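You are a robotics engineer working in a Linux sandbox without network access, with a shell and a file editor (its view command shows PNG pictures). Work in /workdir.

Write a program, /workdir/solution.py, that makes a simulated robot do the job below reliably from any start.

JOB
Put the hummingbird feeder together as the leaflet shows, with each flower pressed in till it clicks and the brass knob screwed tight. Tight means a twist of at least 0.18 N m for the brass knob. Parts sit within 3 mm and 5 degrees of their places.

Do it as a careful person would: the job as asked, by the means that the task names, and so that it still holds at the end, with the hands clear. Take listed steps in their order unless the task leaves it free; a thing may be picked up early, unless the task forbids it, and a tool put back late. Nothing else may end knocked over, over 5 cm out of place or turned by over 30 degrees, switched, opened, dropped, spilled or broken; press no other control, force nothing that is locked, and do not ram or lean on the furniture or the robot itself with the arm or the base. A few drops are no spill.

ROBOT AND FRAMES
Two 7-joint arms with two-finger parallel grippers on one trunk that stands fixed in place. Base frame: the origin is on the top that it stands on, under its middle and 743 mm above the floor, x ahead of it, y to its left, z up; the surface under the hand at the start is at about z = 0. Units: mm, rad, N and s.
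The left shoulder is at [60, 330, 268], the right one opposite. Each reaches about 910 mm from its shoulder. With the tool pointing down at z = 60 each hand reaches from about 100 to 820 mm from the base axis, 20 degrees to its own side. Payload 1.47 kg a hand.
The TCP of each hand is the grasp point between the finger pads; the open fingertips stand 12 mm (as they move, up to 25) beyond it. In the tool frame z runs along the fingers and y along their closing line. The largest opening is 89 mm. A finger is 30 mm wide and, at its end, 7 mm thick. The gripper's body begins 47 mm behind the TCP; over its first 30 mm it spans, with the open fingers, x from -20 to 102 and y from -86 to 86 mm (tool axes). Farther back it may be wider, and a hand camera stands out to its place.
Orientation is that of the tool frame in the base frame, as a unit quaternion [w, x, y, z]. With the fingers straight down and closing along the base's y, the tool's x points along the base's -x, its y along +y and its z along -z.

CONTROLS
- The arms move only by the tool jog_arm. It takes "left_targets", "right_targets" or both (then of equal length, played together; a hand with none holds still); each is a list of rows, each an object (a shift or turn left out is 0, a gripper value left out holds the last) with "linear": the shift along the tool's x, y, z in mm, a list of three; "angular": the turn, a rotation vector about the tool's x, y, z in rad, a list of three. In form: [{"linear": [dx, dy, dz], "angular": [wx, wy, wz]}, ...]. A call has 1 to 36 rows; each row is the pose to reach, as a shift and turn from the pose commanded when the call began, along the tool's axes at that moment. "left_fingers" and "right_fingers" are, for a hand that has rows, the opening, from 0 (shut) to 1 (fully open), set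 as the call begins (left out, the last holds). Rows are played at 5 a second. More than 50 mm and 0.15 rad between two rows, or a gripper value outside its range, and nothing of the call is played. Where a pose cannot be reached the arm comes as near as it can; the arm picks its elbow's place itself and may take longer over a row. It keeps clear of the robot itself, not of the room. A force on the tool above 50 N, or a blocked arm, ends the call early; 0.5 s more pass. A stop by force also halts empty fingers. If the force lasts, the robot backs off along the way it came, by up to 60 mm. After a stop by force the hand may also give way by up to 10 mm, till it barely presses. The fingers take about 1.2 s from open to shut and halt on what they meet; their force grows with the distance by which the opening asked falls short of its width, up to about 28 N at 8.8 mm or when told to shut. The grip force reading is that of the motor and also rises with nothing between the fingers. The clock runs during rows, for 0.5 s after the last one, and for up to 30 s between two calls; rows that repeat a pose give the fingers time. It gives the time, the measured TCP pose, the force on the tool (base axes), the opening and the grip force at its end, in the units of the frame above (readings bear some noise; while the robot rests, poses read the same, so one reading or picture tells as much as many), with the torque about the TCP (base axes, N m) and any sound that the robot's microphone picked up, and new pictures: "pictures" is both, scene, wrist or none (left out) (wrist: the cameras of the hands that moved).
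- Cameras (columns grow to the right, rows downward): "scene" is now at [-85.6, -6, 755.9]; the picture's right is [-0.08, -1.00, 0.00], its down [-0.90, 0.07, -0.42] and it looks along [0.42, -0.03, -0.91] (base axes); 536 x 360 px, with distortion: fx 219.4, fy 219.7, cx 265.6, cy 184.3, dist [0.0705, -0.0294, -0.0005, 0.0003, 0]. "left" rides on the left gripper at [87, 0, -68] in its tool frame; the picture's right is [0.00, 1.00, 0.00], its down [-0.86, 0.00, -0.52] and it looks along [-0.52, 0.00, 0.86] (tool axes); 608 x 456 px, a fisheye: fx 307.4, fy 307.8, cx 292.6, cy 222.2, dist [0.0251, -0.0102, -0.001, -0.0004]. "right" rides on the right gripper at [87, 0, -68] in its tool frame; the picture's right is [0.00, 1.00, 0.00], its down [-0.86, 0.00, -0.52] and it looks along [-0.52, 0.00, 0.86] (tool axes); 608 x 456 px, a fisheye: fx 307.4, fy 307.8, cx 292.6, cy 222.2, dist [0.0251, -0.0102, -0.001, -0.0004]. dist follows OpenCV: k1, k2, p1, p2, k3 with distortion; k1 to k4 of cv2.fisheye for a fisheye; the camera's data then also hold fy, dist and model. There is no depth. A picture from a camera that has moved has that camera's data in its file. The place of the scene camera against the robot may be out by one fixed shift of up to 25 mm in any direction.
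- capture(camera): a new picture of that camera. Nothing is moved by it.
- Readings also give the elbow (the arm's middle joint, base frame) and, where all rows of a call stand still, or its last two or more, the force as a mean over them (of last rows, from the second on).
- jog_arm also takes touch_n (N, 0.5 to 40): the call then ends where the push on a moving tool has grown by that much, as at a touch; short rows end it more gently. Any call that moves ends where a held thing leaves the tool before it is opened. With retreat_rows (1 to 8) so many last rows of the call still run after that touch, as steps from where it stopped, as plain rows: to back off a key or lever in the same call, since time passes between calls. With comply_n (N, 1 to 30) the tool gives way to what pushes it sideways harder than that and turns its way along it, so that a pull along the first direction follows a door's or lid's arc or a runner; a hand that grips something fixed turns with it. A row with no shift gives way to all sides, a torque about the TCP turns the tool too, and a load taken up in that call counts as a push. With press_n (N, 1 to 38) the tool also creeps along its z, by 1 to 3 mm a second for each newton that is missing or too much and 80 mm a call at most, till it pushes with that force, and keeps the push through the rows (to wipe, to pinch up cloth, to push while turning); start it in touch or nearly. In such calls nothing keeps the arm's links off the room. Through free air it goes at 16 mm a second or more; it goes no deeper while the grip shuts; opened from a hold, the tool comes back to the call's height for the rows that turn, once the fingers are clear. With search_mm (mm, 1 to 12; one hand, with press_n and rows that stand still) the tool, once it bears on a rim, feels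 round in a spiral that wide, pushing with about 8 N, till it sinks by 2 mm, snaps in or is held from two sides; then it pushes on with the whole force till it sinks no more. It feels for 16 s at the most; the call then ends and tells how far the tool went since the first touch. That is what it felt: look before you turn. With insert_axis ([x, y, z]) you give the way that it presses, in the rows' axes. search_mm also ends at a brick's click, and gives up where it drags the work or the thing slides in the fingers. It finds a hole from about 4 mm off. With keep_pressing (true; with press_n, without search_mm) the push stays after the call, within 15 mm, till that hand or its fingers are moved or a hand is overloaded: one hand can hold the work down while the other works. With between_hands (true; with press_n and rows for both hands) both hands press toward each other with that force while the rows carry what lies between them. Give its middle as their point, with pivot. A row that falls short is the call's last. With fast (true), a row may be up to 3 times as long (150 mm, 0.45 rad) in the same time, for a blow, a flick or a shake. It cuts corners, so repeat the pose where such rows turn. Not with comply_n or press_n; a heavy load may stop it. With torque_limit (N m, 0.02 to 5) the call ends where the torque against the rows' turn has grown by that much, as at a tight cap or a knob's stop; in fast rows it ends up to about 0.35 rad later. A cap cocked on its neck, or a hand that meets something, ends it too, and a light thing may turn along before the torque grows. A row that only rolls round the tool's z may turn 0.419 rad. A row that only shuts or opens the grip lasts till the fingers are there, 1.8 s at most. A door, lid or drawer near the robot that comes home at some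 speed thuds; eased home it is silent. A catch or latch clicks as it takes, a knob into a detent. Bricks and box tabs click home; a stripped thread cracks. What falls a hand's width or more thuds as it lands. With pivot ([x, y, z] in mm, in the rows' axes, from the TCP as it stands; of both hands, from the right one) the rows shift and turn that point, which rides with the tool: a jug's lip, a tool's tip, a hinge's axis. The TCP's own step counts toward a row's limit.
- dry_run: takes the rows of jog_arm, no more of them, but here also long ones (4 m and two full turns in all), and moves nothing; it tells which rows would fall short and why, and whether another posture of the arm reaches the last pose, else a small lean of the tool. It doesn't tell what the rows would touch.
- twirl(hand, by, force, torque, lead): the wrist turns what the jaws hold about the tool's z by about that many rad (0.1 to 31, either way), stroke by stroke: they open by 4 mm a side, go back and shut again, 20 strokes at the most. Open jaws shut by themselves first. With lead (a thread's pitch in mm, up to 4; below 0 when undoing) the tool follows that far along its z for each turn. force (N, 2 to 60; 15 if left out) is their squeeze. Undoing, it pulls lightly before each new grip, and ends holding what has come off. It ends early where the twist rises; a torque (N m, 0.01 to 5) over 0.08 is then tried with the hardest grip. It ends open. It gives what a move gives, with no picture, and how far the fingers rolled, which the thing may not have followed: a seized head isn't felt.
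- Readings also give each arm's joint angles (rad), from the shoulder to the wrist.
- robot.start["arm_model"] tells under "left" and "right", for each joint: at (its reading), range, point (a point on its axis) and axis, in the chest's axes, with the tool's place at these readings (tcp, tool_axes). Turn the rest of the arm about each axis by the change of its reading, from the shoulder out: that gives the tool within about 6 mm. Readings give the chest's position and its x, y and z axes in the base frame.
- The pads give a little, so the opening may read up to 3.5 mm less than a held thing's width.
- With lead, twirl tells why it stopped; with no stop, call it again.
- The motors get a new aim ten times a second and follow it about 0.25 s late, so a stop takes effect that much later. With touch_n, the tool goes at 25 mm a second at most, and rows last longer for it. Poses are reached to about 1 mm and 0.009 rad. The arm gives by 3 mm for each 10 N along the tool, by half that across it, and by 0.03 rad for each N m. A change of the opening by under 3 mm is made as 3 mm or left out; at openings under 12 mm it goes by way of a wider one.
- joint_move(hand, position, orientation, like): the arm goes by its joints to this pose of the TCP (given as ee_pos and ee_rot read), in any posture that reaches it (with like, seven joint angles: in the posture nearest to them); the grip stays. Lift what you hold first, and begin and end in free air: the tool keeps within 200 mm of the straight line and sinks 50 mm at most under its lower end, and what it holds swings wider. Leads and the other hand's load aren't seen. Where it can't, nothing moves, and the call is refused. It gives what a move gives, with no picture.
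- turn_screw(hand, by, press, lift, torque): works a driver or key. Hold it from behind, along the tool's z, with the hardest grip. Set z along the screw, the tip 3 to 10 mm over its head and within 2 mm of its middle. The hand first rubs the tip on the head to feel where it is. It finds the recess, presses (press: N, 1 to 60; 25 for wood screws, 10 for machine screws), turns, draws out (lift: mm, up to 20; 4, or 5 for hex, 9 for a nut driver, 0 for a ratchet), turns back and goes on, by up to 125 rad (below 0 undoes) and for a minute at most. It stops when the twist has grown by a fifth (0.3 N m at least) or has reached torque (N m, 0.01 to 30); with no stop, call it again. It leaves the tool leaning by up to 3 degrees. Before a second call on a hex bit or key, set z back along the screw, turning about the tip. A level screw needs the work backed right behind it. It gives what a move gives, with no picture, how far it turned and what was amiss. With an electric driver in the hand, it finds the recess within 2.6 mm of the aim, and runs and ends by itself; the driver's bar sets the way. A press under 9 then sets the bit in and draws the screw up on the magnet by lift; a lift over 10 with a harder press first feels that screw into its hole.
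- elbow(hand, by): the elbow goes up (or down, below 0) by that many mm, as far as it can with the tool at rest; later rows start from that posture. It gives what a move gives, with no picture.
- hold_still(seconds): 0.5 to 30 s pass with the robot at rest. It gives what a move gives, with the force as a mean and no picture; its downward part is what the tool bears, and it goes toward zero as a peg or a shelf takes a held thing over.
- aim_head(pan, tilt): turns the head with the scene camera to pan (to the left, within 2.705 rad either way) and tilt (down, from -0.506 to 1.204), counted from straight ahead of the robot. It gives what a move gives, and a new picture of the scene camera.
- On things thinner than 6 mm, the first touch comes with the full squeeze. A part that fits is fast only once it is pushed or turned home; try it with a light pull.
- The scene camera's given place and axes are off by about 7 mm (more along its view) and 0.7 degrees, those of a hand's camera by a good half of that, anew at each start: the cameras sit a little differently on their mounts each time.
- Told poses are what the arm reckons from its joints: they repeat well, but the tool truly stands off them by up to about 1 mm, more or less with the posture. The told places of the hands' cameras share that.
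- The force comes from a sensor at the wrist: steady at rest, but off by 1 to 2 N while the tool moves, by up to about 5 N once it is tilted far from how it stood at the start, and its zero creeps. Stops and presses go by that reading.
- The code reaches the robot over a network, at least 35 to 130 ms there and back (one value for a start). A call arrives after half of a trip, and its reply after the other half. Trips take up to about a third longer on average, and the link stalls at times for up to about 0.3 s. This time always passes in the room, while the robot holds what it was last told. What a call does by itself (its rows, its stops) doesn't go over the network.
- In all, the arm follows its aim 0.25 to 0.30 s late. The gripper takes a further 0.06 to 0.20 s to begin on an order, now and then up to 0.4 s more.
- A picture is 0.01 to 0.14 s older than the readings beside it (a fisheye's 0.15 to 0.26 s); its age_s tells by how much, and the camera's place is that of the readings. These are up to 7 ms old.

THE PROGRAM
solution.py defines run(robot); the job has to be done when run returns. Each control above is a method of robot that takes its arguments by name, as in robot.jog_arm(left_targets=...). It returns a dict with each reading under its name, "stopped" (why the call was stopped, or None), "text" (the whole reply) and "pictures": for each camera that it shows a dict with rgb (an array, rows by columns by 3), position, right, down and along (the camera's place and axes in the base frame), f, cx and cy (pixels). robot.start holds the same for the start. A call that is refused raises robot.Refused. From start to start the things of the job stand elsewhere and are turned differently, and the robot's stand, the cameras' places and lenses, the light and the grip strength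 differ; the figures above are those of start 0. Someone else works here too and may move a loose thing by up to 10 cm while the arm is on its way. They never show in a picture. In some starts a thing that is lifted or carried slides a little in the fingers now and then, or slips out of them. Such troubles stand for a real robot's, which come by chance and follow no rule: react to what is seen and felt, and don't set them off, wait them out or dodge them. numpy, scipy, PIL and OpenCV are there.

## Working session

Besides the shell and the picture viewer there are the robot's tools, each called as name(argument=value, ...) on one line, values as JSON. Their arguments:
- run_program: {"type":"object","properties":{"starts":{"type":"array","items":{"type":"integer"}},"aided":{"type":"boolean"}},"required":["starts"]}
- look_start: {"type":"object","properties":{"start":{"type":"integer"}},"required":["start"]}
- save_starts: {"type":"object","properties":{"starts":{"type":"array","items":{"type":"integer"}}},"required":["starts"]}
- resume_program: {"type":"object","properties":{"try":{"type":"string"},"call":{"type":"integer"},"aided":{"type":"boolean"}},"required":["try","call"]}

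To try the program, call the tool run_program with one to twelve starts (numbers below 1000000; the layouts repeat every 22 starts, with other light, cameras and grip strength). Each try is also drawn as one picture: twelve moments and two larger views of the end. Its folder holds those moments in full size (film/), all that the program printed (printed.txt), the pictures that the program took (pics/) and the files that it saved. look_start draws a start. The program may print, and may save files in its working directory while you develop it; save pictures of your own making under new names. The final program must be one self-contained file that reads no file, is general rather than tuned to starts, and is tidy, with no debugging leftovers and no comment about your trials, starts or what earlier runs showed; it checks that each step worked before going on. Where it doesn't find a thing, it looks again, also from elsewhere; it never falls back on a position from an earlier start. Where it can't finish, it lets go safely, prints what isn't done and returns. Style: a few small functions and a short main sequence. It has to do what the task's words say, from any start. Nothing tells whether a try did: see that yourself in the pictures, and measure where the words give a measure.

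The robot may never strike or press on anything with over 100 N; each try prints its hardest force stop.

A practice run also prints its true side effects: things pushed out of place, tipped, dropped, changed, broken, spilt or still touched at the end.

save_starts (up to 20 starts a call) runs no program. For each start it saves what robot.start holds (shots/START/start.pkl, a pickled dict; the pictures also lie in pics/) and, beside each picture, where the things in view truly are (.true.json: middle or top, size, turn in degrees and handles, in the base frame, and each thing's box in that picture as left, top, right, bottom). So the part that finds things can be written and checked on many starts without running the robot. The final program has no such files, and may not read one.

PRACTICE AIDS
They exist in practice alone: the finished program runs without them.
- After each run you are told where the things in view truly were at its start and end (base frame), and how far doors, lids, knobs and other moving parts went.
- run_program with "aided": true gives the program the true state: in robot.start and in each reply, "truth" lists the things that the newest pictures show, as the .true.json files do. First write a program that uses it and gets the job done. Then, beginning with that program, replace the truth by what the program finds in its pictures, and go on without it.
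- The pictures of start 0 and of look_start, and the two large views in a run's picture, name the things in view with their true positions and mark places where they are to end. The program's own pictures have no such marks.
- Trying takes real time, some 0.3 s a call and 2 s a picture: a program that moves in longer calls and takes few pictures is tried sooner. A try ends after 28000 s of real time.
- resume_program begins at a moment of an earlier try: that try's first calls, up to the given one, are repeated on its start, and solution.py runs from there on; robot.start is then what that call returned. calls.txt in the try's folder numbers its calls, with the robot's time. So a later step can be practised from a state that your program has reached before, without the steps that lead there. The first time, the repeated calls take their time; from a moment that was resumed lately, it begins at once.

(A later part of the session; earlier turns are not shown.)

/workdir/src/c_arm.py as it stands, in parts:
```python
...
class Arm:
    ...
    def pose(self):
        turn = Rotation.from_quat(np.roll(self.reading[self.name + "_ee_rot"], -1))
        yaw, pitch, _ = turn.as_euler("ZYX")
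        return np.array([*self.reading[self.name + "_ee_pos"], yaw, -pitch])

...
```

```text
 455.2 #235    . r jog 2 press_n=10 search_mm=5 [ 269.4 -352.4  191.4] F [ 0.5 -4.3  8. ] w 28.9 the right tool went since the first touch: [-5.4, 2.1, -0.1]
 456.2 #236    . r jog 16 touch_n=3 [ 268.8 -351.9  191.5] F [ 0.6 -1.   3.6] w 28.9 stopped in row 2 (right hand): the force on the tool changed by as much as was asked; the commanded pose now lies on the row's line, as far along as the tool got
 470.1 #237    . r jog 2 press_n=10 search_mm=6 [ 272.6 -348.2  179.9] F [-0.2  0.4  1.7] w 28.9 the right tool went since the first touch: [4.0, 3.2, -11.4] | stopped in row 2 (right hand): it sank and bears again, or is held from two sides; the commanded pose is now the measured one
 471.1 #238    . r jog 10 touch_n=3 [ 272.8 -348.   179.9] F [0.  0.5 1.4] w 28.9 stopped in row 3 (right hand): the force on the tool changed by as much as was asked; the commanded pose now lies on the row's line, as far along as the tool got
Looking again, because the flower did not go to its seat.
 472.4 #239    . r jog 3  [ 272.9 -347.5  239.8] F [0.2 0.3 0.4] w 28.9 
 477.0 #240    . r jog 20  [ 333.9 -123.7   72. ] F [0.3 0.2 0.4] w 28.9 
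 479.2 #241    . r jog 8 touch_n=3 [ 333.7 -123.2   39.8] F [0.1 0.2 0.3] w 28.9 
 480.9 #242    . r jog 8 touch_n=3 [ 334.4 -122.7   35.5] F [ 0.3 -0.1  1. ] w 28.9 stopped in row 6 (right hand): the force on the tool changed by as much as was asked; the commanded pose now lies on the row's line, as far along as the tool got
 482.3 #243    . r jog 1 fingers=0.43 [ 334.4 -122.7   35.5] F [0.3 0.3 0.3] w 37.6 
 483.5 #244    . r jog 3  [ 341.2 -156.    96.9] F [0.3 0.3 0.3] w 37.6 
 490.3 #245    . r jog 31  [  67.4 -709.5  304. ] F [0.2 0.2 0.4] w 37.6 
Not done: flower, flower, flower, brass knob

start 12: the program did not end by itself; ended at 11185 s after 15267 calls; force stops 0; side effects: none; picture: runs/010_start12/film.png
truly, at the start (base frame, mm): feeder foot middle [548.0, -120.0, 84.0], turned 76.0 degrees; ant moat middle [621.0, 96.0, 17.0], turned -95.0 degrees; nectar basin middle [351.0, -91.0, 17.0], turned 179.0 degrees; feeder cover middle [795.0, -116.0, 17.0], turned 172.0 degrees; feeder flower middle [232.0, 270.0, 13.0], turned 138.0 degrees; feeder flower middle [343.0, 152.0, 13.0], turned 169.0 degrees; feeder flower middle [310.0, 34.0, 13.0], turned 121.0 degrees; feeder flower middle [320.0, 86.0, 13.0], turned 80.0 degrees; feeder flower middle [90.0, -58.0, 10.0], turned -94.0 degrees; feeder flower middle [156.0, -150.0, 13.0], turned -36.0 degrees; brass knob middle [574.0, 8.0, 13.0], turned 119.0 degrees; leaflet middle [621.0, 305.0, 133.0], turned -3.0 degrees; flower holder middle [143.0, 44.0, 9.0], turned 7.0 degrees
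truly, at the end (base frame, mm): feeder foot middle [548.0, -120.0, 84.0], turned 76.0 degrees; nectar basin middle [548.0, -120.0, 109.0], turned -172.0 degrees; feeder cover middle [548.0, -120.0, 137.0], turned 120.0 degrees; feeder flower middle [523.0, -77.0, 134.0], turned 42.0 degrees; feeder flower middle [573.0, -77.0, 134.0], turned 150.0 degrees; feeder flower middle [498.0, -120.0, 134.0], turned 77.0 degrees; feeder flower middle [573.0, -163.0, 134.0], turned -23.0 degrees; feeder flower middle [598.0, -120.0, 134.0], turned -114.0 degrees; feeder flower middle [523.0, -164.0, 134.0], turned -66.0 degrees; brass knob middle [350.0, -35.0, 13.0], turned -6.0 degrees; flower holder middle [144.0, 45.0, 9.0], turned 6.0 degrees; leaflet middle [621.0, 305.0, 133.0], turned -3.0 degrees
 7, 8, 9, 10, 11, 12 (row 7: the arm would meet the other arm; short by 10.0 mm and 0.035 rad; no clear posture reache
11168.9 #15250    . dry: right hand would fall short: row 7, 8, 9, 10, 11, 12 (row 7: the arm would meet the other arm; short by 43.0 mm and 0.052 rad; no clear posture reache
11168.9 #15251    . dry: right hand would fall short: row 7, 8, 9, 10, 11, 12 (row 7: the arm would meet the other arm; short by 29.0 mm and 0.122 rad; no clear posture reache
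11168.9 #15252    . dry: right hand would fall short: row 7, 8, 9, 10, 11, 12 (row 7: the arm would meet the other arm; short by 45.0 mm and 0.209 rad; no clear posture reache
11168.9 #15253    . dry: right hand would fall short: row 7, 8, 9, 10, 11, 12 (row 7: the arm would meet the other arm; short by 53.0 mm and 0.297 rad; no clear posture reache
11168.9 #15254    . dry: right hand would fall short: row 7, 8, 9, 10, 11, 12 (row 7: the arm would meet the other arm; short by 54.0 mm and 0.314 rad; no clear posture reache
11168.9 #15255    . dry: right hand would fall short: row 8, 9, 10, 11, 12 (row 8: the arm would meet the other arm; short by 68.0 mm and 0.035 rad; no clear posture reaches t
11168.9 #15256 PLAN brass knob [350. -35.   9.   0.   0.   0.] left [466.18  -0.9   28.54   0.     0.  ] off [-0.    0.   19.54] -> [466.18  -0.9   28.54   0.     0.  ] RELAY
11171.2 #15257    . l jog 4 fingers=0.46 [350.1 -35.   98.4] F [ 1.2 -1.3  2. ] w 41.6 
11171.2 #15258   fit brass knob [350.65 -35.7    9.     0.     0.     0.  ] 0.52 v [1362] TRUE [351.0, -36.0, 13.0] tilt 0 yaw -7.0
11172.4 #15259    . l jog 2  [350.1 -35.8  77.9] F [ 1.3 -1.6  2.1] w 41.6 
11175.6 #15260    . l jog 13 touch_n=4 [351.  -36.2  29. ] F [ 1.  -1.5  2. ] w 41.6 
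11177.0 #15261    . l jog 1 fingers=0.0 [351.  -36.3  29. ] F [ 1.2 -1.5  1.9] w 28.8 
11177.0 #15262   fit brass knob [350.31 -35.54   9.     0.     0.     0.  ] 0.42 v [1363] TRUE [351.0, -36.0, 13.0] tilt 0 yaw -7.0
11177.0 #15262 TOOK brass knob off [-0.99  0.   20.  ]
11178.6 #15263    . l jog 4  [350.4 -34.6  67.9] F [ 1.  -1.8  1.2] w 28.8 
11180.8 #15264    . l jog 8 touch_n=3 [348.9 -35.1  36.9] F [ 1.  -1.6  1.5] w 28.8 
11182.9 #15265    . l jog 8 touch_n=3 [350.1 -35.   28.8] F [ 1.2 -1.4  2.3] w 28.8 stopped in row 8 (left hand): the force on the tool changed by as much as was asked; the commanded pose now lies on the row's line, as far along as the tool got
11184.2 #15266    . l jog 1 fingers=0.43 [350.2 -35.   28.7] F [ 1.2 -1.6  2. ] w 38.4

start 13: the program ran to its end; ended at 680 s after 293 calls; force stops 0; side effects: none; picture: runs/010_start13/film.png
truly, at the start (base frame, mm): feeder foot middle [247.0, -339.0, 84.0], turned -178.0 degrees; ant moat middle [341.0, -123.0, 17.0], turned 72.0 degrees; nectar basin middle [107.0, -149.0, 17.0], turned 166.0 degrees; feeder cover middle [177.0, -584.0, 17.0], turned 65.0 degrees; feeder flower middle [111.0, 36.0, 13.0], turned -137.0 degrees; feeder flower middle [465.0, -79.0, 13.0], turned 95.0 degrees; feeder flower middle [236.0, 162.0, 13.0], turned -113.0 degrees; feeder flower middle [512.0, 94.0, 13.0], turned 150.0 degrees; feeder flower middle [327.0, -218.0, 13.0], turned -37.0 degrees; feeder flower middle [302.0, -36.0, 13.0], turned -47.0 degrees; brass knob middle [362.0, -746.0, 13.0], turned 134.0 degrees; flower holder middle [320.0, 65.0, 9.0], turned -90.0 degrees
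truly, at the end (base frame, mm): feeder foot middle [247.0, -339.0, 84.0], turned -178.0 degrees; nectar basin middle [248.0, -339.0, 109.0], turned 78.0 degrees; feeder cover middle [248.0, -339.0, 137.0], turned -179.0 degrees; feeder flower middle [271.0, -295.0, 134.0], turned -145.0 degrees; feeder flower middle [221.0, -296.0, 134.0], turned 26.0 degrees; feeder flower middle [274.0, -381.0, 134.0], turned 159.0 degrees; feeder flower middle [512.0, 94.0, 13.0], turned 151.0 degrees; feeder flower middle [297.0, -337.0, 134.0], turned -56.0 degrees; feeder flower middle [224.0, -382.0, 134.0], turned -59.0 degrees; brass knob middle [362.0, -746.0, 13.0], turned 134.0 degrees
anged by as much as was asked; the commanded pose now lies on the row's line, as far along as the tool got
 602.8 #278    . r jog 2 press_n=10 search_mm=3 [ 200.8 -356.8  166.7] F [2.5 1.3 8. ] w 27.5 the right tool went since the first touch: [0.5, -2.5, -0.1]
 603.9 #279    . r jog 8 touch_n=3 [ 199.9 -356.4  166.8] F [ 0.1 -0.1  1.6] w 27.5 stopped in row 3 (right hand): the force on the tool changed by as much as was asked; the commanded pose now lies on the row's line, as far along as the tool got
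 621.1 #280    . r jog 2 press_n=10 search_mm=4 [ 199.9 -357.6  166.7] F [-2.3 -0.1  8.1] w 27.5 the right tool went since the first touch: [0.7, -0.3, 0.0]
 622.1 #281    . r jog 8 touch_n=3 [ 200.  -357.7  166.8] F [-0.5  0.2  1.8] w 27.5 stopped in row 2 (right hand): the force on the tool changed by as much as was asked; the commanded pose now lies on the row's line, as far along as the tool got
 639.3 #282    . r jog 2 press_n=10 search_mm=5 [ 203.4 -353.3  166.8] F [-1.9 -0.5  6.8] w 27.5 the right tool went since the first touch: [2.9, 4.7, 0.1]
 640.4 #283    . r jog 8 touch_n=3 [ 203.2 -353.3  166.9] F [-0.4 -0.1  2. ] w 27.5 stopped in row 3 (right hand): the force on the tool changed by as much as was asked; the commanded pose now lies on the row's line, as far along as the tool got
 657.5 #284    . r jog 2 press_n=10 search_mm=6 [ 204.6 -348.2  166.9] F [-2.   0.   6.5] w 27.5 the right tool went since the first touch: [1.6, 5.5, 0.1]
 658.5 #285    . r jog 8 touch_n=3 [ 205.1 -347.8  167. ] F [-0.1  0.   2.1] w 27.5 stopped in row 2 (right hand): the force on the tool changed by as much as was asked; the commanded pose now lies on the row's line, as far along as the tool got
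Looking again, because the flower did not go to its seat.
 659.9 #286    . r jog 4  [ 205.2 -347.7  240.3] F [0.2 0.3 0.1] w 27.5 
 664.9 #287    . r jog 22  [513.   93.9  77.3] F [-0.1  0.2  0.1] w 27.5 
 667.1 #288    . r jog 8 touch_n=3 [513.5  94.4  46. ] F [0.4 0.3 0.2] w 27.5 
 669.4 #289    . r jog 8 touch_n=3 [513.1  94.1  37.9] F [ 0.3 -0.3  0.7] w 27.5 stopped in row 8 (right hand): the force on the tool changed by as much as was asked; the commanded pose now lies on the row's line, as far along as the tool got
 670.7 #290    . r jog 1 fingers=0.41 [512.5  94.9  37.9] F [0.3 0.1 0. ] w 36.3 
 671.9 #291    . r jog 3  [512.9  94.2 107.4] F [0.2 0.2 0.2] w 36.3 
 679.5 #292    . r jog 35  [  67.5 -708.4  307.6] F [ 0.3 -0.1  0.1] w 36.3 
Not done: flower, brass knob

start 14: the program ran to its end; ended at 709 s after 269 calls; force stops 0; side effects: none; picture: runs/010_start14/film.png
truly, at the start (base frame, mm): feeder foot middle [232.0, 273.0, 84.0], turned 175.0 degrees; ant moat middle [428.0, 235.0, 17.0], turned -45.0 degrees; nectar basin middle [304.0, 462.0, 17.0], turned -86.0 degrees; feeder cover middle [360.0, 36.0, 17.0], turned -50.0 degrees; feeder flower middle [281.0, 730.0, 13.0], turned -175.0 degrees; feeder flower middle [185.0, 707.0, 13.0], turned 162.0 degrees; feeder flower middle [481.0, 655.0, 13.0], turned 140.0 degrees; feeder flower middle [125.0, 617.0, 13.0], turned -18.0 degrees; feeder flower middle [380.0, 709.0, 13.0], turned -128.0 degrees; feeder flower middle [518.0, 496.0, 13.0], turned -7.0 degrees; brass knob middle [366.0, -167.0, 13.0], turned -9.0 degrees; leaflet middle [644.0, 248.0, 133.0], turned -89.0 degrees; flower holder middle [320.0, 615.0, 9.0], turned -90.0 degrees
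truly, at the end (base frame, mm): feeder foot middle [232.0, 273.0, 84.0], turned 175.0 degrees; ant moat middle [232.0, 273.0, 75.0], turned -52.0 degrees; nectar basin middle [232.0, 273.0, 109.0], turned -142.0 degrees; feeder cover middle [232.0, 273.0, 137.0], turned -12.0 degrees; feeder flower middle [248.0, 225.0, 134.0], turned 88.0 degrees; feeder flower middle [217.0, 320.0, 134.0], turned 35.0 degrees; feeder flower middle [266.0, 310.0, 134.0], turned 124.0 degrees; feeder flower middle [281.0, 262.0, 134.0], turned -121.0 degrees; feeder flower middle [183.0, 283.0, 134.0], turned 166.0 degrees; feeder flower middle [199.0, 236.0, 134.0], turned -3.0 degrees; brass knob middle [232.0, 273.0, 166.0], turned -13.0 degrees; flower holder middle [320.0, 615.0, 9.0], turned -90.0 degrees
.7 -166.7   28.4] F [0.4 0.4 0.1] w 29.3 hardest press of base, trunk or arm so far: 63 N | stops so far: 1
 526.1 #256   fit brass knob [ 365.66 -166.65    9.      0.      0.      0.  ] 0.37 v [63] TRUE [366.0, -167.0, 13.0] tilt 0 yaw -10.0
 526.1 #256 TOOK brass knob off [-0.03  0.   19.4 ]
 530.4 #257    . l jog 17  [190.3 241.4 210.8] F [ 0.1  0.2 -0.7] w 29.3 hardest press of base, trunk or arm so far: 63 N | stops so far: 1
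 530.4 #258   fit cover [231.54 272.84 144.    -0.03   0.     0.71] 0.44 v [64] TRUE [232.0, 273.0, 137.0] tilt 0 yaw -12.0
 530.4 #258 SEAT [231.54 272.84 163.  ] goal [231.57 272.83 182.4   -0.57   0.  ]
 532.5 #259    . l jog 3  [231.8 273.1 211. ] F [ 0.  -0.2 -0.8] w 29.3 hardest press of base, trunk or arm so far: 63 N | stops so far: 1
 533.6 #260    . l jog 2  [230.9 272.7 206.4] F [-0.1  0.1 -0.7] w 29.3 hardest press of base, trunk or arm so far: 63 N | stops so far: 1
 536.2 #261    . l jog 15 touch_n=3 [231.4 273.  190.1] F [-0.1  0.2  0.2] w 29.3 hardest press of base, trunk or arm so far: 63 N | stops so far: 1 | stopped in row 10 (left hand): the force on the tool changed by as much as was asked; the commanded pose now lies on the row's line
 601.8 #262    . l twi 0 by=25 force=25 torque=0.25 lead=1.25 [231.7 272.6 187.1] F [-0.1  0.2 -0.2] w 44.4 hardest press of base, trunk or arm so far: 63 N | stops so far: 1 | fingers rolled: 17.977 | strokes: 7
 665.7 #263    . l twi 0 by=25 force=25 torque=0.25 lead=1.25 [231.7 272.6 184.2] F [-0.1 -0.4 -0.5] w 44.4 hardest press of base, trunk or arm so far: 63 N | stops so far: 1 | fingers rolled: 15.708 | strokes: 6
 701.7 #264    . l twi 0 by=25 force=25 torque=0.25 lead=1.25 [232.1 272.5 182.9] F [-0.1  0.1 -0.6] w 44.4 hardest press of base, trunk or arm so far: 63 N | stops so far: 1 | fingers rolled: 4.067 | strokes: 4 | stopped: the twist at the wrist rose to the torque asked for
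 703.1 #265    . l jog 1 fingers=0.6 [232.1 272.5 182.8] F [ 0.  -0.1 -0.5] w 53.7 hardest press of base, trunk or arm so far: 63 N | stops so far: 1
 704.3 #266    . l jog 3  [231.  273.4 252.6] F [ 0.1 -0.3 -0.6] w 53.7 hardest press of base, trunk or arm so far: 63 N | stops so far: 1
 704.3 #267   fit brass knob [230.97 272.67 161.99   0.     0.     0.02] 0.43 v [65] TRUE [232.0, 273.0, 166.0] tilt 0 yaw -13.0
 704.3 #267 INSTALLED brass knob
 709.2 #268    . l jog 20  [ 68.3 708.7 306.3] F [ 0.6 -0.2 -0.5] w 53.7 hardest press of base, trunk or arm so far: 63 N | stops so far: 1
Done.

start 16: the program ran to its end; ended at 748 s after 339 calls; force stops 0; side effects: none; picture: runs/010_start16/film.png
truly, at the start (base frame, mm): feeder foot middle [198.0, -164.0, 84.0], turned 178.0 degrees; ant moat middle [88.0, 42.0, 17.0], turned -93.0 degrees; nectar basin middle [388.0, -153.0, 17.0], turned -64.0 degrees; feeder cover middle [290.0, -401.0, 17.0], turned -102.0 degrees; feeder flower middle [226.0, -13.0, 13.0], turned 119.0 degrees; feeder flower middle [462.0, 324.0, 13.0], turned -173.0 degrees; feeder flower middle [268.0, 85.0, 13.0], turned -149.0 degrees; feeder flower middle [365.0, 312.0, 13.0], turned -85.0 degrees; feeder flower middle [449.0, 198.0, 13.0], turned 30.0 degrees; feeder flower middle [455.0, 74.0, 13.0], turned 156.0 degrees; brass knob middle [345.0, -575.0, 13.0], turned -19.0 degrees; leaflet middle [621.0, -263.0, 133.0], turned -85.0 degrees; flower holder middle [320.0, 215.0, 9.0], turned -90.0 degrees
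truly, at the end (base frame, mm): feeder foot middle [198.0, -164.0, 84.0], turned 178.0 degrees; nectar basin middle [198.0, -165.0, 109.0], turned -100.0 degrees; feeder cover middle [198.0, -165.0, 137.0], turned -51.0 degrees; feeder flower middle [247.0, -157.0, 134.0], turned 101.0 degrees; feeder flower middle [462.0, 324.0, 13.0], turned -173.0 degrees; feeder flower middle [216.0, -118.0, 134.0], turned 171.0 degrees; feeder flower middle [366.0, 312.0, 13.0], turned -85.0 degrees; feeder flower middle [148.0, -172.0, 134.0], turned 24.0 degrees; feeder flower middle [229.0, -204.0, 134.0], turned 114.0 degrees; brass knob middle [345.0, -575.0, 13.0], turned -19.0 degrees; flower holder middle [320.0, 215.0, 9.0], turned -90.0 degrees
as asked; the commanded pose now lies on the row's line, as far along as the tool got
 674.2 #324    . l jog 2 press_n=10 search_mm=3 [ 248.6 -154.5  181.9] F [2.2 0.5 9.3] w 28.7 the left tool went since the first touch: [1.0, -2.7, -0.2]
 675.4 #325    . l jog 15 touch_n=3 [ 247.4 -154.2  182.1] F [-0.2  0.3  2. ] w 28.7 stopped in row 3 (left hand): the force on the tool changed by as much as was asked; the commanded pose now lies on the row's line, as far along as the tool got
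 692.7 #326    . l jog 2 press_n=10 search_mm=4 [ 247.  -154.6  181.9] F [0.3 1.1 7.9] w 28.7 the left tool went since the first touch: [-0.1, -0.3, -0.1]
 693.8 #327    . l jog 15 touch_n=3 [ 246.8 -154.7  182.1] F [-1.1  0.5  1.7] w 28.7 stopped in row 2 (left hand): the force on the tool changed by as much as was asked; the commanded pose now lies on the row's line, as far along as the tool got
 711.0 #328    . l jog 2 press_n=10 search_mm=5 [ 248.5 -149.4  181.9] F [-4.6  0.   8.8] w 28.7 the left tool went since the first touch: [2.2, 4.9, -0.2]
 712.3 #329    . l jog 15 touch_n=3 [ 250.2 -148.9  181.8] F [-1.9  0.3  1.9] w 28.7 stopped in row 3 (left hand): the force on the tool changed by as much as was asked; the commanded pose now lies on the row's line, as far along as the tool got
 729.6 #330    . l jog 2 press_n=10 search_mm=6 [ 252.2 -142.6  181.5] F [-4.1 -0.4  8.7] w 28.7 the left tool went since the first touch: [1.0, 5.8, -0.2]
 730.8 #331    . l jog 15 touch_n=3 [ 253.5 -142.5  181.5] F [-1.8  0.1  2.1] w 28.7 stopped in row 3 (left hand): the force on the tool changed by as much as was asked; the commanded pose now lies on the row's line, as far along as the tool got
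Looking again, because the flower did not go to its seat.
 732.1 #332    . l jog 3  [ 254.  -141.9  240. ] F [-0.9  0.4  0.4] w 28.7 
 736.6 #333    . l jog 19  [364.9 311.5  78.3] F [-1.2  0.4  0.6] w 28.7 
 739.0 #334    . l jog 9 touch_n=3 [365.5 311.5  45.4] F [-1.   0.4  0.5] w 28.7 
 741.4 #335    . l jog 8 touch_n=3 [365.8 311.6  37.1] F [-1.3  0.6  1. ] w 28.7 stopped in row 8 (left hand): the force on the tool changed by as much as was asked; the commanded pose now lies on the row's line, as far along as the tool got
 742.7 #336    . l jog 1 fingers=0.42 [365.8 311.6  37.1] F [-0.9  0.6  0.6] w 38.0 
 744.1 #337    . l jog 4  [365.  311.  107.7] F [-1.1  0.6  0.3] w 38.0 
 748.0 #338    . l jog 16  [357.7 375.5 304.7] F [-1.1  0.3  0.4] w 38.0 
Not done: flower, flower, flower, brass knob

start 20: the program ran to its end; ended at 541 s after 301 calls; force stops 0; side effects: none; picture: runs/010_start20/film.png
truly, at the start (base frame, mm): feeder foot middle [567.0, -26.0, 84.0], turned -74.0 degrees; ant moat middle [392.0, 118.0, 17.0], turned 133.0 degrees; nectar basin middle [369.0, -73.0, 17.0], turned -86.0 degrees; feeder cover middle [822.0, 60.0, 17.0], turned -27.0 degrees; feeder flower middle [132.0, 179.0, 13.0], turned -78.0 degrees; feeder flower middle [315.0, -179.0, 13.0], turned 2.0 degrees; feeder flower middle [64.0, -149.0, 13.0], turned -112.0 degrees; feeder flower middle [296.0, 148.0, 13.0], turned 26.0 degrees; feeder flower middle [315.0, 43.0, 13.0], turned -113.0 degrees; feeder flower middle [225.0, 171.0, 13.0], turned -25.0 degrees; brass knob middle [596.0, 138.0, 13.0], turned 140.0 degrees; leaflet middle [485.0, 366.0, 133.0], turned 12.0 degrees; flower holder middle [185.0, 20.0, 9.0], turned 0.0 degrees
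truly, at the end (base frame, mm): feeder foot middle [567.0, -26.0, 84.0], turned -74.0 degrees; nectar basin middle [568.0, -26.0, 109.0], turned -92.0 degrees; feeder cover middle [568.0, -26.0, 137.0], turned -44.0 degrees; feeder flower middle [580.0, 23.0, 134.0], turned -83.0 degrees; feeder flower middle [555.0, -74.0, 134.0], turned 20.0 degrees; feeder flower middle [519.0, -40.0, 134.0], turned -125.0 degrees; feeder flower middle [616.0, -12.0, 134.0], turned -9.0 degrees; feeder flower middle [532.0, 9.0, 134.0], turned -102.0 degrees; feeder flower middle [366.0, -28.0, 10.0], turned 19.0 degrees; brass knob middle [596.0, 138.0, 13.0], turned 140.0 degrees; leaflet middle [485.0, 366.0, 133.0], turned 12.0 degrees
, 10.0] tilt 58 yaw 16.0
 504.0 #280   fit flower [133.12 551.71  14.84   1.8    1.01   0.76] 0.19 v [58, 59, 60] TRUE [363.0, -28.0, 10.0] tilt 58 yaw 16.0
 504.0 #280   fit flower holder [184.63  20.08   0.    -0.02   0.     0.02] 0.60 v [57, 56, 55] 
 504.0 #280 SURVEY Leaflet(foot=array([502.68, 274.06,   0.  ]), facing=np.float64(4.917812368183838)) [array([-3.22, -1.59, -0.35]), array([1.39, 2.35, 1.99])]
 504.0 #282    . dry: left hand would fall short: row 9, 10, 11, 12 (row 9: joint 6, 7 at its end (1 is at the shoulder); short by 54.0 mm and 0.07 rad; another posture of 
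 504.0 #283    . dry: left hand would fall short: row 7, 8, 9, 10, 11, 12 (row 7: joint 6, 7 at its end (1 is at the shoulder); short by 7.0 mm and 0.052 rad; another postu
 504.0 #285 PLAN flower [362.65 -20.97  14.84   1.61   1.01   0.84] right [444.72   0.82  32.42   0.78  -0.45] off [-8.    0.   23.39] -> [601.78   0.46 165.56   0.5    0.56] 
 516.9 #286    . l jog 6  [416.8 460.2 305.6] F [ 0.1  0.3 -0.6] w 88.7 
 522.3 #287    . r jog 24 fingers=0.46 [360.7  25.8  94.2] F [0.6 0.7 0.1] w 40.5 
 522.3 #288   fit flower [364.26 -20.71  14.84   2.01   1.01   0.88] 0.60 v [64] TRUE [363.0, -28.0, 10.0] tilt 58 yaw 16.0
 522.3 #289    . dry: left hand would fall short: row 5, 6, 7, 8, 9, 10, 11, 12 (row 5: the arm would meet the other arm; short by 41.0 mm and 0.14 rad; another posture of 
 522.3 #290    . dry: left hand would fall short: row 5, 6, 7, 8, 9, 10, 11, 12 (row 5: the arm would meet the other arm; short by 42.0 mm and 0.14 rad; no clear posture re
 522.3 #292 PLAN flower [364.26 -20.71  14.84   2.01   1.01   0.88] right [440.18   0.83  32.42   1.18  -0.45] off [-8.    0.   23.39] -> [601.78   0.46 165.56   0.5    0.56] 
 525.3 #293    . r jog 6 fingers=0.46 [344.2  22.9  95.8] F [0.4 0.5 0.2] w 40.5 
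 525.3 #294   fit flower [364.38 -21.19  14.84   2.08   1.01   0.89] 0.64 v [64, 65] TRUE [363.0, -28.0, 10.0] tilt 58 yaw 16.0
 527.6 #295    . r jog 2  [344.8  13.   77.5] F [0.6 0.6 0.3] w 40.5 
 530.9 #296    . r jog 13 touch_n=4 [356.3  -6.   32.6] F [0.5 0.6 0. ] w 40.5 
 532.3 #297    . r jog 1 fingers=0.0 [356.4  -5.8  33.6] F [0.9 1.  2.8] w 16.0 
Looking again, because the fingers missed the flower.
 533.7 #298    . r jog 1 fingers=0.28 [356.4  -5.7  32.3] F [0.8 0.6 0.4] w 24.8 
 535.0 #299    . r jog 3  [356.4  -5.1 102.3] F [ 0.6  0.3 -0.5] w 24.8 
 540.9 #300    . r jog 26  [ 265.7 -406.2  304.2] F [0.6 0.5 0. ] w 24.8 
Not done: flower, flower, brass knob

start 21: the program ran to its end; ended at 554 s after 241 calls; force stops 0; side effects: none; picture: runs/010_start21/film.png
truly, at the start (base frame, mm): feeder foot middle [601.0, -146.0, 84.0], turned -176.0 degrees; ant moat middle [494.0, -1.0, 17.0], turned 0.0 degrees; nectar basin middle [398.0, -143.0, 17.0], turned -98.0 degrees; feeder cover middle [847.0, -50.0, 17.0], turned 86.0 degrees; feeder flower middle [84.0, -70.0, 13.0], turned -88.0 degrees; feeder flower middle [382.0, 170.0, 13.0], turned -166.0 degrees; feeder flower middle [515.0, 67.0, 13.0], turned -125.0 degrees; feeder flower middle [170.0, 213.0, 13.0], turned 65.0 degrees; feeder flower middle [135.0, -86.0, 13.0], turned 19.0 degrees; feeder flower middle [404.0, 93.0, 13.0], turned -120.0 degrees; brass knob middle [828.0, 90.0, 13.0], turned -29.0 degrees; flower holder middle [235.0, -30.0, 9.0], turned 0.0 degrees; leaflet middle [648.0, 276.0, 133.0], turned 1.0 degrees
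truly, at the end (base frame, mm): feeder foot middle [601.0, -146.0, 84.0], turned -176.0 degrees; ant moat middle [601.0, -146.0, 75.0], turned -8.0 degrees; nectar basin middle [601.0, -146.0, 109.0], turned -132.0 degrees; feeder cover middle [601.0, -147.0, 137.0], turned 113.0 degrees; feeder flower middle [84.0, -70.0, 13.0], turned -88.0 degrees; feeder flower middle [631.0, -107.0, 134.0], turned 149.0 degrees; feeder flower middle [551.0, -141.0, 133.0], turned -158.0 degrees; feeder flower middle [571.0, -187.0, 134.0], turned 16.0 degrees; feeder flower middle [136.0, -87.0, 13.0], turned 18.0 degrees; feeder flower middle [621.0, -193.0, 134.0], turned 121.0 degrees; brass knob middle [828.0, 90.0, 13.0], turned -29.0 degrees; leaflet middle [648.0, 276.0, 133.0], turned 1.0 degrees
ed; the commanded pose now lies on the row's line, as far along as the tool got
 480.1 #226    . r jog 2 press_n=10 search_mm=3 [ 574.9 -106.2  165.8] F [-1.5  2.3  7. ] w 27.6 the right tool went since the first touch: [2.2, 1.1, -0.2]
 481.2 #227    . r jog 8 touch_n=3 [ 574.2 -107.5  165.8] F [-0.3  0.5  0.5] w 27.6 stopped in row 3 (right hand): the force on the tool changed by as much as was asked; the commanded pose now lies on the row's line, as far along as the tool got
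 498.5 #228    . r jog 2 press_n=10 search_mm=4 [ 575.1 -107.9  165.8] F [ 0.1 -0.1  6.2] w 27.6 the right tool went since the first touch: [0.2, -0.1, -0.1]
 499.5 #229    . r jog 8 touch_n=3 [ 574.7 -108.1  165.9] F [ 0.6 -0.5  0.7] w 27.6 stopped in row 2 (right hand): the force on the tool changed by as much as was asked; the commanded pose now lies on the row's line, as far along as the tool got
 516.8 #230    . r jog 2 press_n=10 search_mm=5 [ 570.8 -104.7  165.3] F [ 1.3 -2.5  6.5] w 27.6 the right tool went since the first touch: [-4.3, 2.5, -0.2]
 517.9 #231    . r jog 7 touch_n=3 [ 569.6 -103.9  165.8] F [ 0.6 -0.7  1. ] w 27.6 stopped in row 3 (right hand): the force on the tool changed by as much as was asked; the commanded pose now lies on the row's line, as far along as the tool got
 535.1 #232    . r jog 2 press_n=10 search_mm=6 [ 569.3 -110.1  165.7] F [ 2.6 -1.1  6.5] w 27.6 the right tool went since the first touch: [-0.3, -7.2, 0.2]
 536.3 #233    . r jog 8 touch_n=3 [ 567.8 -110.3  165.7] F [ 0.1 -0.2  0.6] w 27.6 stopped in row 3 (right hand): the force on the tool changed by as much as was asked; the commanded pose now lies on the row's line, as far along as the tool got
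Looking again, because the flower did not go to its seat.
 537.7 #234    . r jog 4  [ 566.6 -109.4  240. ] F [ 0.3  0.  -0.8] w 27.6 
 542.0 #235    . r jog 18  [136.5 -85.8  76.2] F [ 0.3 -0.1 -0.7] w 27.6 
 544.2 #236    . r jog 8 touch_n=3 [136.7 -86.2  44.8] F [ 0.2 -0.2 -0.8] w 27.6 
 546.4 #237    . r jog 8 touch_n=3 [137.1 -87.1  36.7] F [ 0.3 -0.1 -0.5] w 27.6 stopped in row 8 (right hand): the force on the tool changed by as much as was asked; the commanded pose now lies on the row's line, as far along as the tool got
 547.8 #238    . r jog 1 fingers=0.41 [137.1 -87.1  36.6] F [ 0.3 -0.1 -0.8] w 36.3 
 549.2 #239    . r jog 4  [137.2 -87.1 106.6] F [ 0.3 -0.2 -0.9] w 36.3 
 554.1 #240    . r jog 21  [ 246.4 -445.5  305.4] F [ 0.1 -0.4 -1.3] w 36.3 
Not done: flower, flower, brass knob
```

```bash
cd /workdir; du -sh runs/010_start12; rm -rf runs/010_start12/pics; head -400 runs/010_start12/printed.txt > v/x && mv v/x runs/010_start12/printed.txt; for s in 0 1 2 4 10 11 12 13 14 16 20 21; do echo "== $s"; grep -n "Looking again" runs/010_start$s/printed.txt | cut -c1-220; done
```

```text
465M	runs/010_start12
== 0
10:Looking again, because the feeder's foot was not found.
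147:Looking again, because the flower slipped out of the fingers.
231:Looking again, because stopped in row 3 (left hand): the held thing left the tool; the commanded pose is now the measured one.
== 1
30:Looking again, because the fingers missed the ant moat.
217:Looking again, because the flower did not go to its seat.
== 2
91:Looking again, because no way to take the cover was found.
306:Looking again, because the flower slipped out of the fingers.
332:Looking again, because the flower is not where it was.
== 4
102:Looking again, because stopped in row 3 (right hand): the held thing left the tool; the commanded pose is now the measured one.
161:Looking again, because the flower did not go to its seat.
234:Looking again, because the flower did not go to its seat.
== 10
78:Looking again, because stopped in row 9 (left hand): the arm was blocked; the commanded pose is now the measured one.
250:Looking again, because the flower is not where it was.
277:Looking again, because the fingers missed the flower.
== 11
170:Looking again, because the fingers missed the flower.
211:Looking again, because stopped in row 1 (right hand): the held thing left the tool; the commanded pose is now the measured one.
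254:Looking again, because the flower did not go to its seat.
== 12
237:Looking again, because the flower is not where it was.
258:Looking again, because no way to take the flower was found.
== 13
84:Looking again, because the cover did not go to its seat.
136:Looking again, because the cover did not go to its seat.
313:Looking again, because the flower did not go to its seat.
== 14
205:Looking again, because the flower did not go to its seat.
221:Looking again, because stopped in row 8 (right hand): the arm was blocked (forearm on something outside); the commanded pose is now the measured one.
== 16
167:Looking again, because stopped in row 3 (right hand): the held thing left the tool; the commanded pose is now the measured one.
281:Looking again, because the flower did not go to its seat.
359:Looking again, because the flower did not go to its seat.
== 20
214:Looking again, because stopped in row 3 (left hand): the held thing left the tool; the commanded pose is now the measured one.
293:Looking again, because the fingers missed the flower.
327:Looking again, because the fingers missed the flower.
== 21
98:Looking again, because the feeder is not where it was.
236:Looking again, because no way to take the flower was found.
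278:Looking again, because the flower did not go to its seat.
```

```bash
cd /workdir
cat > dev/lg <<'E'
#!/bin/bash
# lg RUN START FROM TO
f=/workdir/runs/$(printf %03d $1)_start$2; [ -f $f/dev.txt ] && f=$f/dev.txt || f=$f/printed.txt
sed -n "$3,$4p" $f | sed -E 's/the commanded pose.*//; s/stopped in row ([0-9]+) \((left|right) hand\): /STOP\1 /; s/the force on the tool changed by as much as was asked;/touch/; s/the (left|right) tool went since the first touch/went/; s/ \|? ?stops so far: [0-9]+//; s/it sank and bears again, or is held from two sides;/sank/; s/ +/ /g; s/\[ /[/g; s/ \]/]/g; s/jog //; s/ \. / /' | cut -c1-${W:-190}
E
chmod +x dev/lg; dev/lg 10 0 1 10; echo; dev/lg 10 0 128 160
```

```text
 6.0 #1 r 27 [435.3 -386.9 305.5] F [0. 0.2 0.] w 88.8 
 11.2 #2 l 23 fingers=1.0 [564.1 86. 309.7] F [0.2 -0.1 0.4] w 88.8 
 15.1 #4 l 16 fingers=1.0 [275.7 408.7 305.3] F [0.2 -0.2 0.2] w 88.8 
 18.0 #6 l 11 fingers=1.0 [435.7 386.5 305.4] F [0. -0.2 0.3] w 88.8 
 21.3 #8 r 12 fingers=1.0 [564.7 -86.4 309.4] F [-0.4 0.1 -0.2] w 88.8 
 25.2 #10 r 16 fingers=1.0 [275.7 -409. 304.9] F [0.1 0.1 0.] w 88.8 
 28.1 #12 r 11 fingers=1.0 [435.8 -387.4 304.6] F [-0.1 0.5 -0.1] w 88.8 
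 28.1 #13 fit foot [153.39 -105.06 0. 0. 0. 0.] 0.17 v [4, 5, 3] TRUE [149.0, -95.0, 84.0] tilt 0 yaw 5.0
 28.1 #13 fit foot [63.17 -870.21 0. 0. 0. 0.] 0.13 v [4, 5, 3] TRUE [149.0, -95.0, 84.0] tilt 0 yaw 5.0
Looking again, because the feeder's foot was not found.

 205.7 #117 SEAT [144.49 -143.87 141.5] goal [144.46 -144.3 162. -1.64 -0.45]
 207.7 #118 l 4 [144.4 -143.8 224.6] F [0.4 -0.3 0.2] w 28.8 
 208.9 #119 l 3 [144.3 -143.9 180.8] F [0.3 -0.2 0.] w 28.8 
 211.8 #120 l 13 touch_n=3 [144.4 -144.9 163.8] F [0.1 -0.7 0.6] w 28.8 STOP11 touch 
 213.6 #121 l 6 press_n=14 [144.9 -145.7 162.5] F [-0.3 3.2 14.3] w 28.8 
 215.4 #122 l 6 press_n=22 [145. -145.8 161.4] F [0.5 7. 22.4] w 28.8 heard: snap
 217.6 #123 l 1 fingers=0.43 [144.9 -144.7 157.3] F [0.7 2.4 12.3] w 38.0 
 218.8 #124 l 3 [144.5 -144.6 221.4] F [0.1 -0.5 0.2] w 37.6 
 218.8 #125 fit flower [144.64 -142.2 141.23 0. 0. 0.77] 0.61 v [33] TRUE [145.0, -144.0, 134.0] tilt 0 yaw -154.0
 218.8 #125 INSTALLED flower
 218.8 #127 PLAN flower [452.85 261.04 21. -0.14 0. 0.58] left [398.86 -0.17 37.55 0. 0.] off [-0. 0. 16.55] -> [424.97 -1.25 158.05 1.25 0.] 
 223.4 #128 l 18 fingers=0.46 [453.7 260.5 108.6] F [0. 0. 0.3] w 40.4 
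 223.4 #129 fit flower [453.11 262.01 21. 0.29 0. 0.12] 0.71 v [34] TRUE [453.0, 262.0, 13.0] tilt 0 yaw 42.0
 225.1 #130 l 2 [453. 262.2 87.3] F [0. -0.1 0.] w 40.4 
 228.3 #131 l 13 touch_n=4 [453.7 261.8 38.] F [0.2 -0.1 0.3] w 40.4 
 229.6 #132 l 1 fingers=0.0 [453.6 262. 38.] F [0.3 0. 0.2] w 28.8 
 229.6 #133 fit flower [454.53 261.24 21. 0.29 0. 0.09] 0.42 v [35] TRUE [453.0, 262.0, 13.0] tilt 0 yaw 42.0
 229.6 #133 TOOK flower off [1.08 0. 17.]
 232.1 #134 l 17 [360.5 78.7 220.3] F [0.4 -0.4 0.2] w 0.0 heard: thud | STOP9 the held thing left the tool; 
Looking again, because the flower slipped out of the fingers.
 233.4 #135 l 1 fingers=0.1 [360.5 78.7 220.2] F [0.4 -0.1 0.1] w 10.0 
 234.6 #136 l 3 [359.8 79.5 290.3] F [0.2 -0.2 0.] w 10.0 
 236.8 #137 l 8 fingers=1.0 [540.8 41.1 310.5] F [0.3 -0.1 0.7] w 88.4 
 240.8 #139 l 16 fingers=1.0 [281.4 388.6 305.4] F [0.3 -0.1 0.3] w 88.4 
 243.6 #141 l 11 fingers=1.0 [439.8 352.7 305.] F [0.7 -0.1 0.4] w 88.4 
 245.3 #143 l 5 [435.5 387. 305.4] F [0.6 -0.2 0.5] w 88.4 
 249.5 #144 r 18 fingers=1.0 [540.1 -41.8 310.5] F [0. 0.5 -0.7] w 88.8 
 252.2 #146 r 10 fingers=1.0 [277.2 -108.6 306.1] F [0.1 0.3 -0.5] w 88.8 
 254.1 #148 r 6 fingers=1.0 [166.9 -126.8 304.6] F [0. 0.3 -0.3] w 88.8 
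 258.8 #150 r 20 fingers=1.0 [282.1 -388.8 305.] F [0.4 0.5 -0.7] w 88.8 
 260.6 #152 r 6 fingers=1.0 [310.3 -544.6 305.6] F [0.4 0.7 -0.6] w 88.8 
 263.1 #154 r 9 fingers=1.0 [440.1 -352.4 305.8] F [0.2 0.7 -0.8] w 88.8 
 263.1 #155 fit cover [149.87 -93.99 144. -0.23 0. 0.66] 0.53 v [41, 40, 42] TRUE [150.0, -95.0, 137.0] tilt 0 yaw -35.0
```

View /workdir/runs/010_start0/film.png

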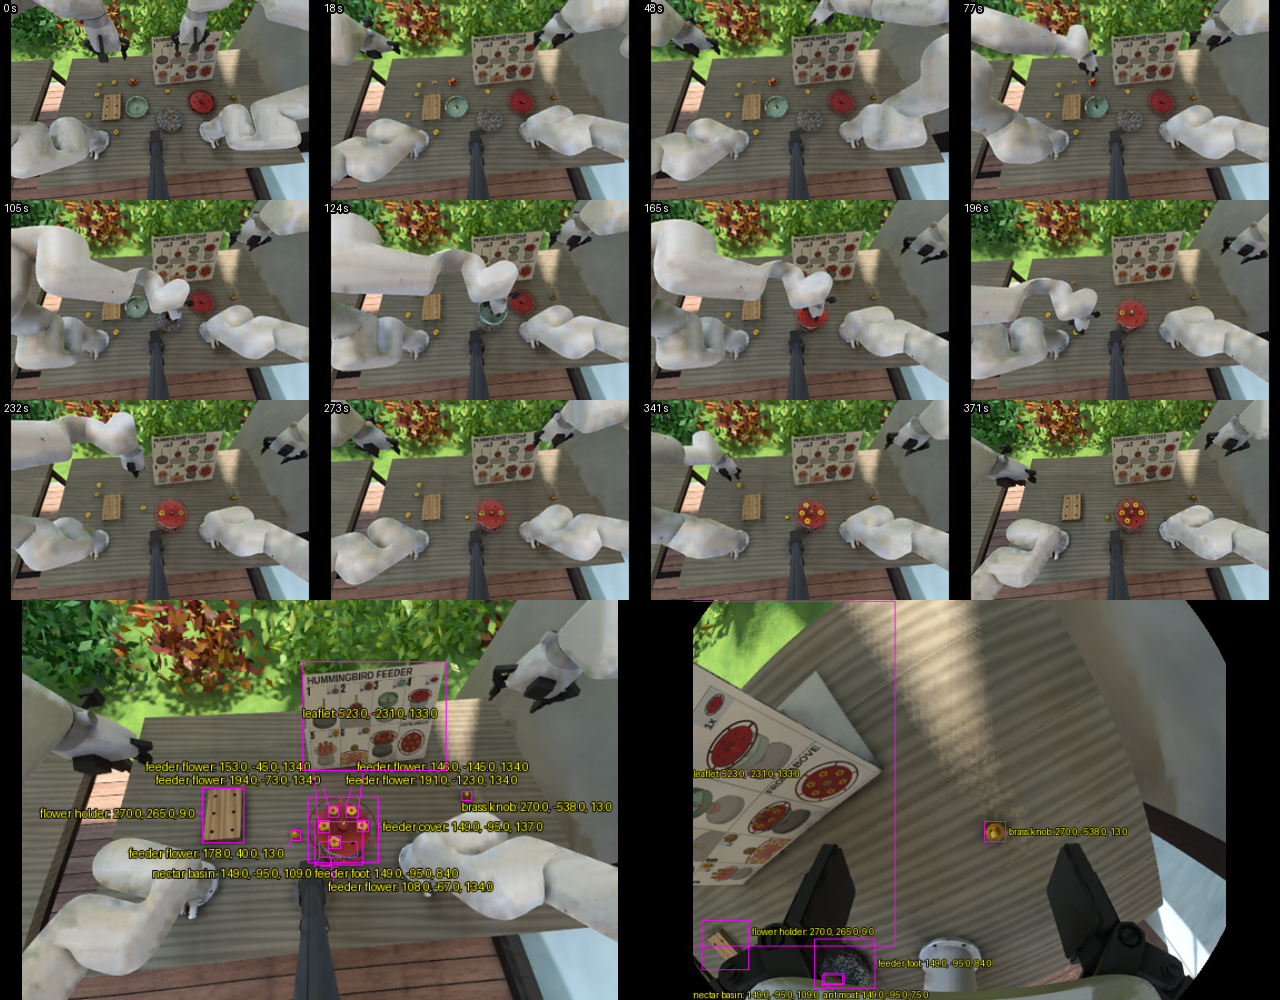

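```bash
cd /workdir; echo "-- 1"; dev/lg 10 1 22 30; dev/lg 10 1 197 211;  echo "-- 2"; dev/lg 10 2 50 53;  dev/lg 10 2 88 91; dev/lg 10 2 283 306
```

```text
-- 1
 29.7 #14 fit flower holder [319.51 64.32 0. 0.06 0. 1.54] 0.39 v [0, 1, 5] 
 29.7 #14 SURVEY Leaflet(foot=array([517.24, -265.59, 0.]), facing=np.float64(3.0910529596902183)) [array([0.29, -1.65, 1.13]), array([-4.45, 0.1 , 3.86])]
 29.7 #16 PLAN ant moat [435.6 -100.04 30. 0. 0. 0.] right [440.4 0.55 48.24 0. 0.] off [-0. 0. 18.24] -> [238.65 -0.07 106.24 0. 0.] 
 48.1 #17 r 14 fingers=0.37 [435.4 -99.7 119.4] F [0.2 0.3 0.2] w 32.5 
 48.1 #18 fit ant moat [433.63 -98.51 30. 0. 0. 0.] 0.58 v [6] TRUE [433.0, -99.0, 17.0] tilt 0 yaw 178.0
 49.5 #19 r 2 [433.9 -98.1 98.4] F [0.1 0.4 0.1] w 32.5 
 52.7 #20 r 13 touch_n=4 [433.7 -98.3 47.7] F [-0.1 0.2 0.1] w 32.5 
 54.1 #21 r 1 fingers=0.0 [433.6 -98.4 47.7] F [0.3 0.4 0.2] w 0.0 
Looking again, because the fingers missed the ant moat.
 317.0 #172 fit flower [183.3 164.9 21. -0.16 0. 0.18] 0.71 v [45] TRUE [183.0, 163.0, 13.0] tilt 0 yaw 90.0
 318.6 #173 r 2 [183.3 164.2 88.] F [0.7 0.4 -0.2] w 40.9 
 321.8 #174 r 13 touch_n=4 [183.4 166.5 37.6] F [0.4 0.3 0.2] w 40.9 
 323.2 #175 r 1 fingers=0.0 [183.8 165.9 36.9] F [0.5 0.3 0.1] w 28.8 
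 323.2 #176 fit flower [184.33 164.37 21. -0.16 0. 0.06] 0.49 v [46] TRUE [183.0, 164.0, 13.0] tilt 1 yaw 90.0
 323.2 #176 TOOK flower off [-1.41 0. 15.9]
 328.1 #177 r 19 [281.9 -299.8 218.1] F [0.2 0.3 -0.2] w 28.8 
 328.1 #178 fit cover [299.56 -345.63 144. -0.08 0. 0.51] 0.45 v [47] TRUE [298.0, -346.0, 137.0] tilt 0 yaw -144.0
 328.1 #178 SEAT [258.91 -316.53 141.5] goal [260.32 -316.5 157.4 0.02 0.]
 329.7 #179 r 2 [260.4 -316. 219.] F [0.4 0.5 -0.3] w 28.8 
 330.9 #180 r 3 [260.1 -316.7 175.5] F [0.4 0.3 -0.3] w 28.8 
 333.1 #181 r 13 touch_n=3 [261. -316.5 166.2] F [0.4 0.4 0.5] w 28.8 STOP7 touch 
 350.3 #182 r 2 press_n=10 search_mm=3 [263.9 -316.3 165.5] F [-1.6 2.2 7.7] w 28.8 went: [2.6, -0.4, 0.0]
 351.4 #183 r 8 touch_n=3 [263.8 -316.5 165.6] F [0.5 0.2 0.6] w 28.8 STOP3 touch 
 368.7 #184 r 2 press_n=10 search_mm=4 [264.3 -315.3 165.4] F [0.7 -0.7 7.3] w 28.8 went: [0.0, 1.1, -0.1]
-- 2
 83.9 #40 TOOK basin off [-0.26 0. 14.5]
 86.6 #41 l 9 [303.1 -150.7 221.] F [-0.3 0.1 -1.3] w 18.8 
 86.6 #42 fit ant moat [236.18 -230.82 88. 0. 0. 0.] 0.49 v [12] TRUE [237.0, -232.0, 75.0] tilt 0 yaw 174.0
 86.6 #42 SEAT [236.18 -230.82 117.] goal [236.26 -231.07 131.5 -1.27 0.]
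 102.3 #87 dry: right hand would fall short: row 8, 9, 10, 11, 12 (row 8: the arm would meet the other arm; short by 47.0 mm and 0.035 rad; another posture of the arm
 102.3 #88 dry: right hand would fall short: row 6, 7, 8, 9, 10, 11, 12 (row 6: the arm would meet the other arm; short by 12.0 mm and 0.716 rad; another posture of t
 102.3 #89 dry: right hand would fall short: row 7, 8, 9, 10, 11, 12 (row 7: the arm would meet the other arm; short by 61.0 mm and 0.175 rad; another posture of the 
Looking again, because no way to take the cover was found.
 352.6 #280 l 6 press_n=22 [278.6 -260.3 157.] F [-4.9 8.1 22.9] w 28.0 heard: snap
 354.7 #281 l 1 fingers=0.42 [279. -261.2 153.1] F [-2. 0.9 15.1] w 36.8 
 355.9 #282 l 3 [280.1 -257.9 211.6] F [0.3 0.4 0.1] w 35.6 
 355.9 #283 fit flower [279.82 -257.95 142.32 0. 0. 0.3] 0.44 v [50] TRUE [279.0, -259.0, 134.0] tilt 0 yaw 42.0
 355.9 #283 INSTALLED flower
 355.9 #285 PLAN flower [331.4 216.25 14.84 1.84 1.01 0.52] left [279.65 -0.33 31.9 -0.97 0.75] off [6.48 0. 29.35] -> [606.5 -1.34 171.53 1.5 -0.26] 
 361.1 #286 l 21 fingers=0.46 [310.4 285.3 83.4] F [0.3 0.3 0.3] w 40.7 
 361.1 #287 fit flower [330.68 216.15 14.84 2.09 1.01 0.94] 0.59 v [51] TRUE [333.0, 209.0, 10.0] tilt 58 yaw -1.0
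 361.1 #289 PLAN flower [330.68 216.15 14.84 2.09 1.01 0.94] left [278.92 -0.36 32.52 -0.69 0.5] off [8. 0. 24.51] -> [606.78 -1.34 166.79 1.49 -0.51] 
 364.5 #290 l 6 fingers=0.46 [304.9 262.4 93.8] F [0.3 0.4 0.1] w 40.7 
 364.5 #291 fit flower [330.32 215.76 14.84 2.03 1.01 0.94] 0.58 v [51, 52] TRUE [333.0, 209.0, 10.0] tilt 58 yaw -1.0
 366.3 #292 l 2 [311.1 254.1 75.6] F [0.4 0.4 0.2] w 40.7 
 369.5 #293 l 13 touch_n=4 [322.5 232.9 32.8] F [0.4 0.3 0.] w 40.7 
 370.8 #294 l 1 fingers=0.0 [322.5 232.9 32.9] F [0.2 0.3 0.1] w 28.8 
 370.8 #295 fit flower [329.67 215.03 14.84 2.03 1.01 1.14] 0.47 v [53] TRUE [333.0, 209.0, 10.0] tilt 57 yaw -1.0
 370.8 #295 TOOK flower off [8.23 0. 25.05]
 375.4 #296 l 19 [238.2 -178. 229.] F [0.1 0.5 0.] w 28.8 
 375.4 #297 fit cover [236.63 -232.15 144. 0.02 0. 0.56] 0.35 v [54] TRUE [237.0, -232.0, 137.0] tilt 0 yaw 147.0
 375.4 #297 SEAT [194.66 -259.34 141.5] goal [199.71 -258.55 167.37 0.16 -0.51]
 377.5 #298 l 4 [199.8 -257.7 228.2] F [0.1 0.5 0.] w 28.8 
 378.7 #299 l 3 [200. -258.9 186.3] F [0.2 0.3 -0.1] w 28.8 
 380.8 #300 l 13 touch_n=3 [200.5 -259.6 177.1] F [0. 0.3 0.9] w 28.8 STOP8 touch 
 388.4 #301 l 2 press_n=10 search_mm=3 [208. -253.7 178.7] F [3.4 3.5 10.] w 0.0 went: [7.8, 6.0, 2.0]
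Looking again, because the flower slipped out of the fingers.
```

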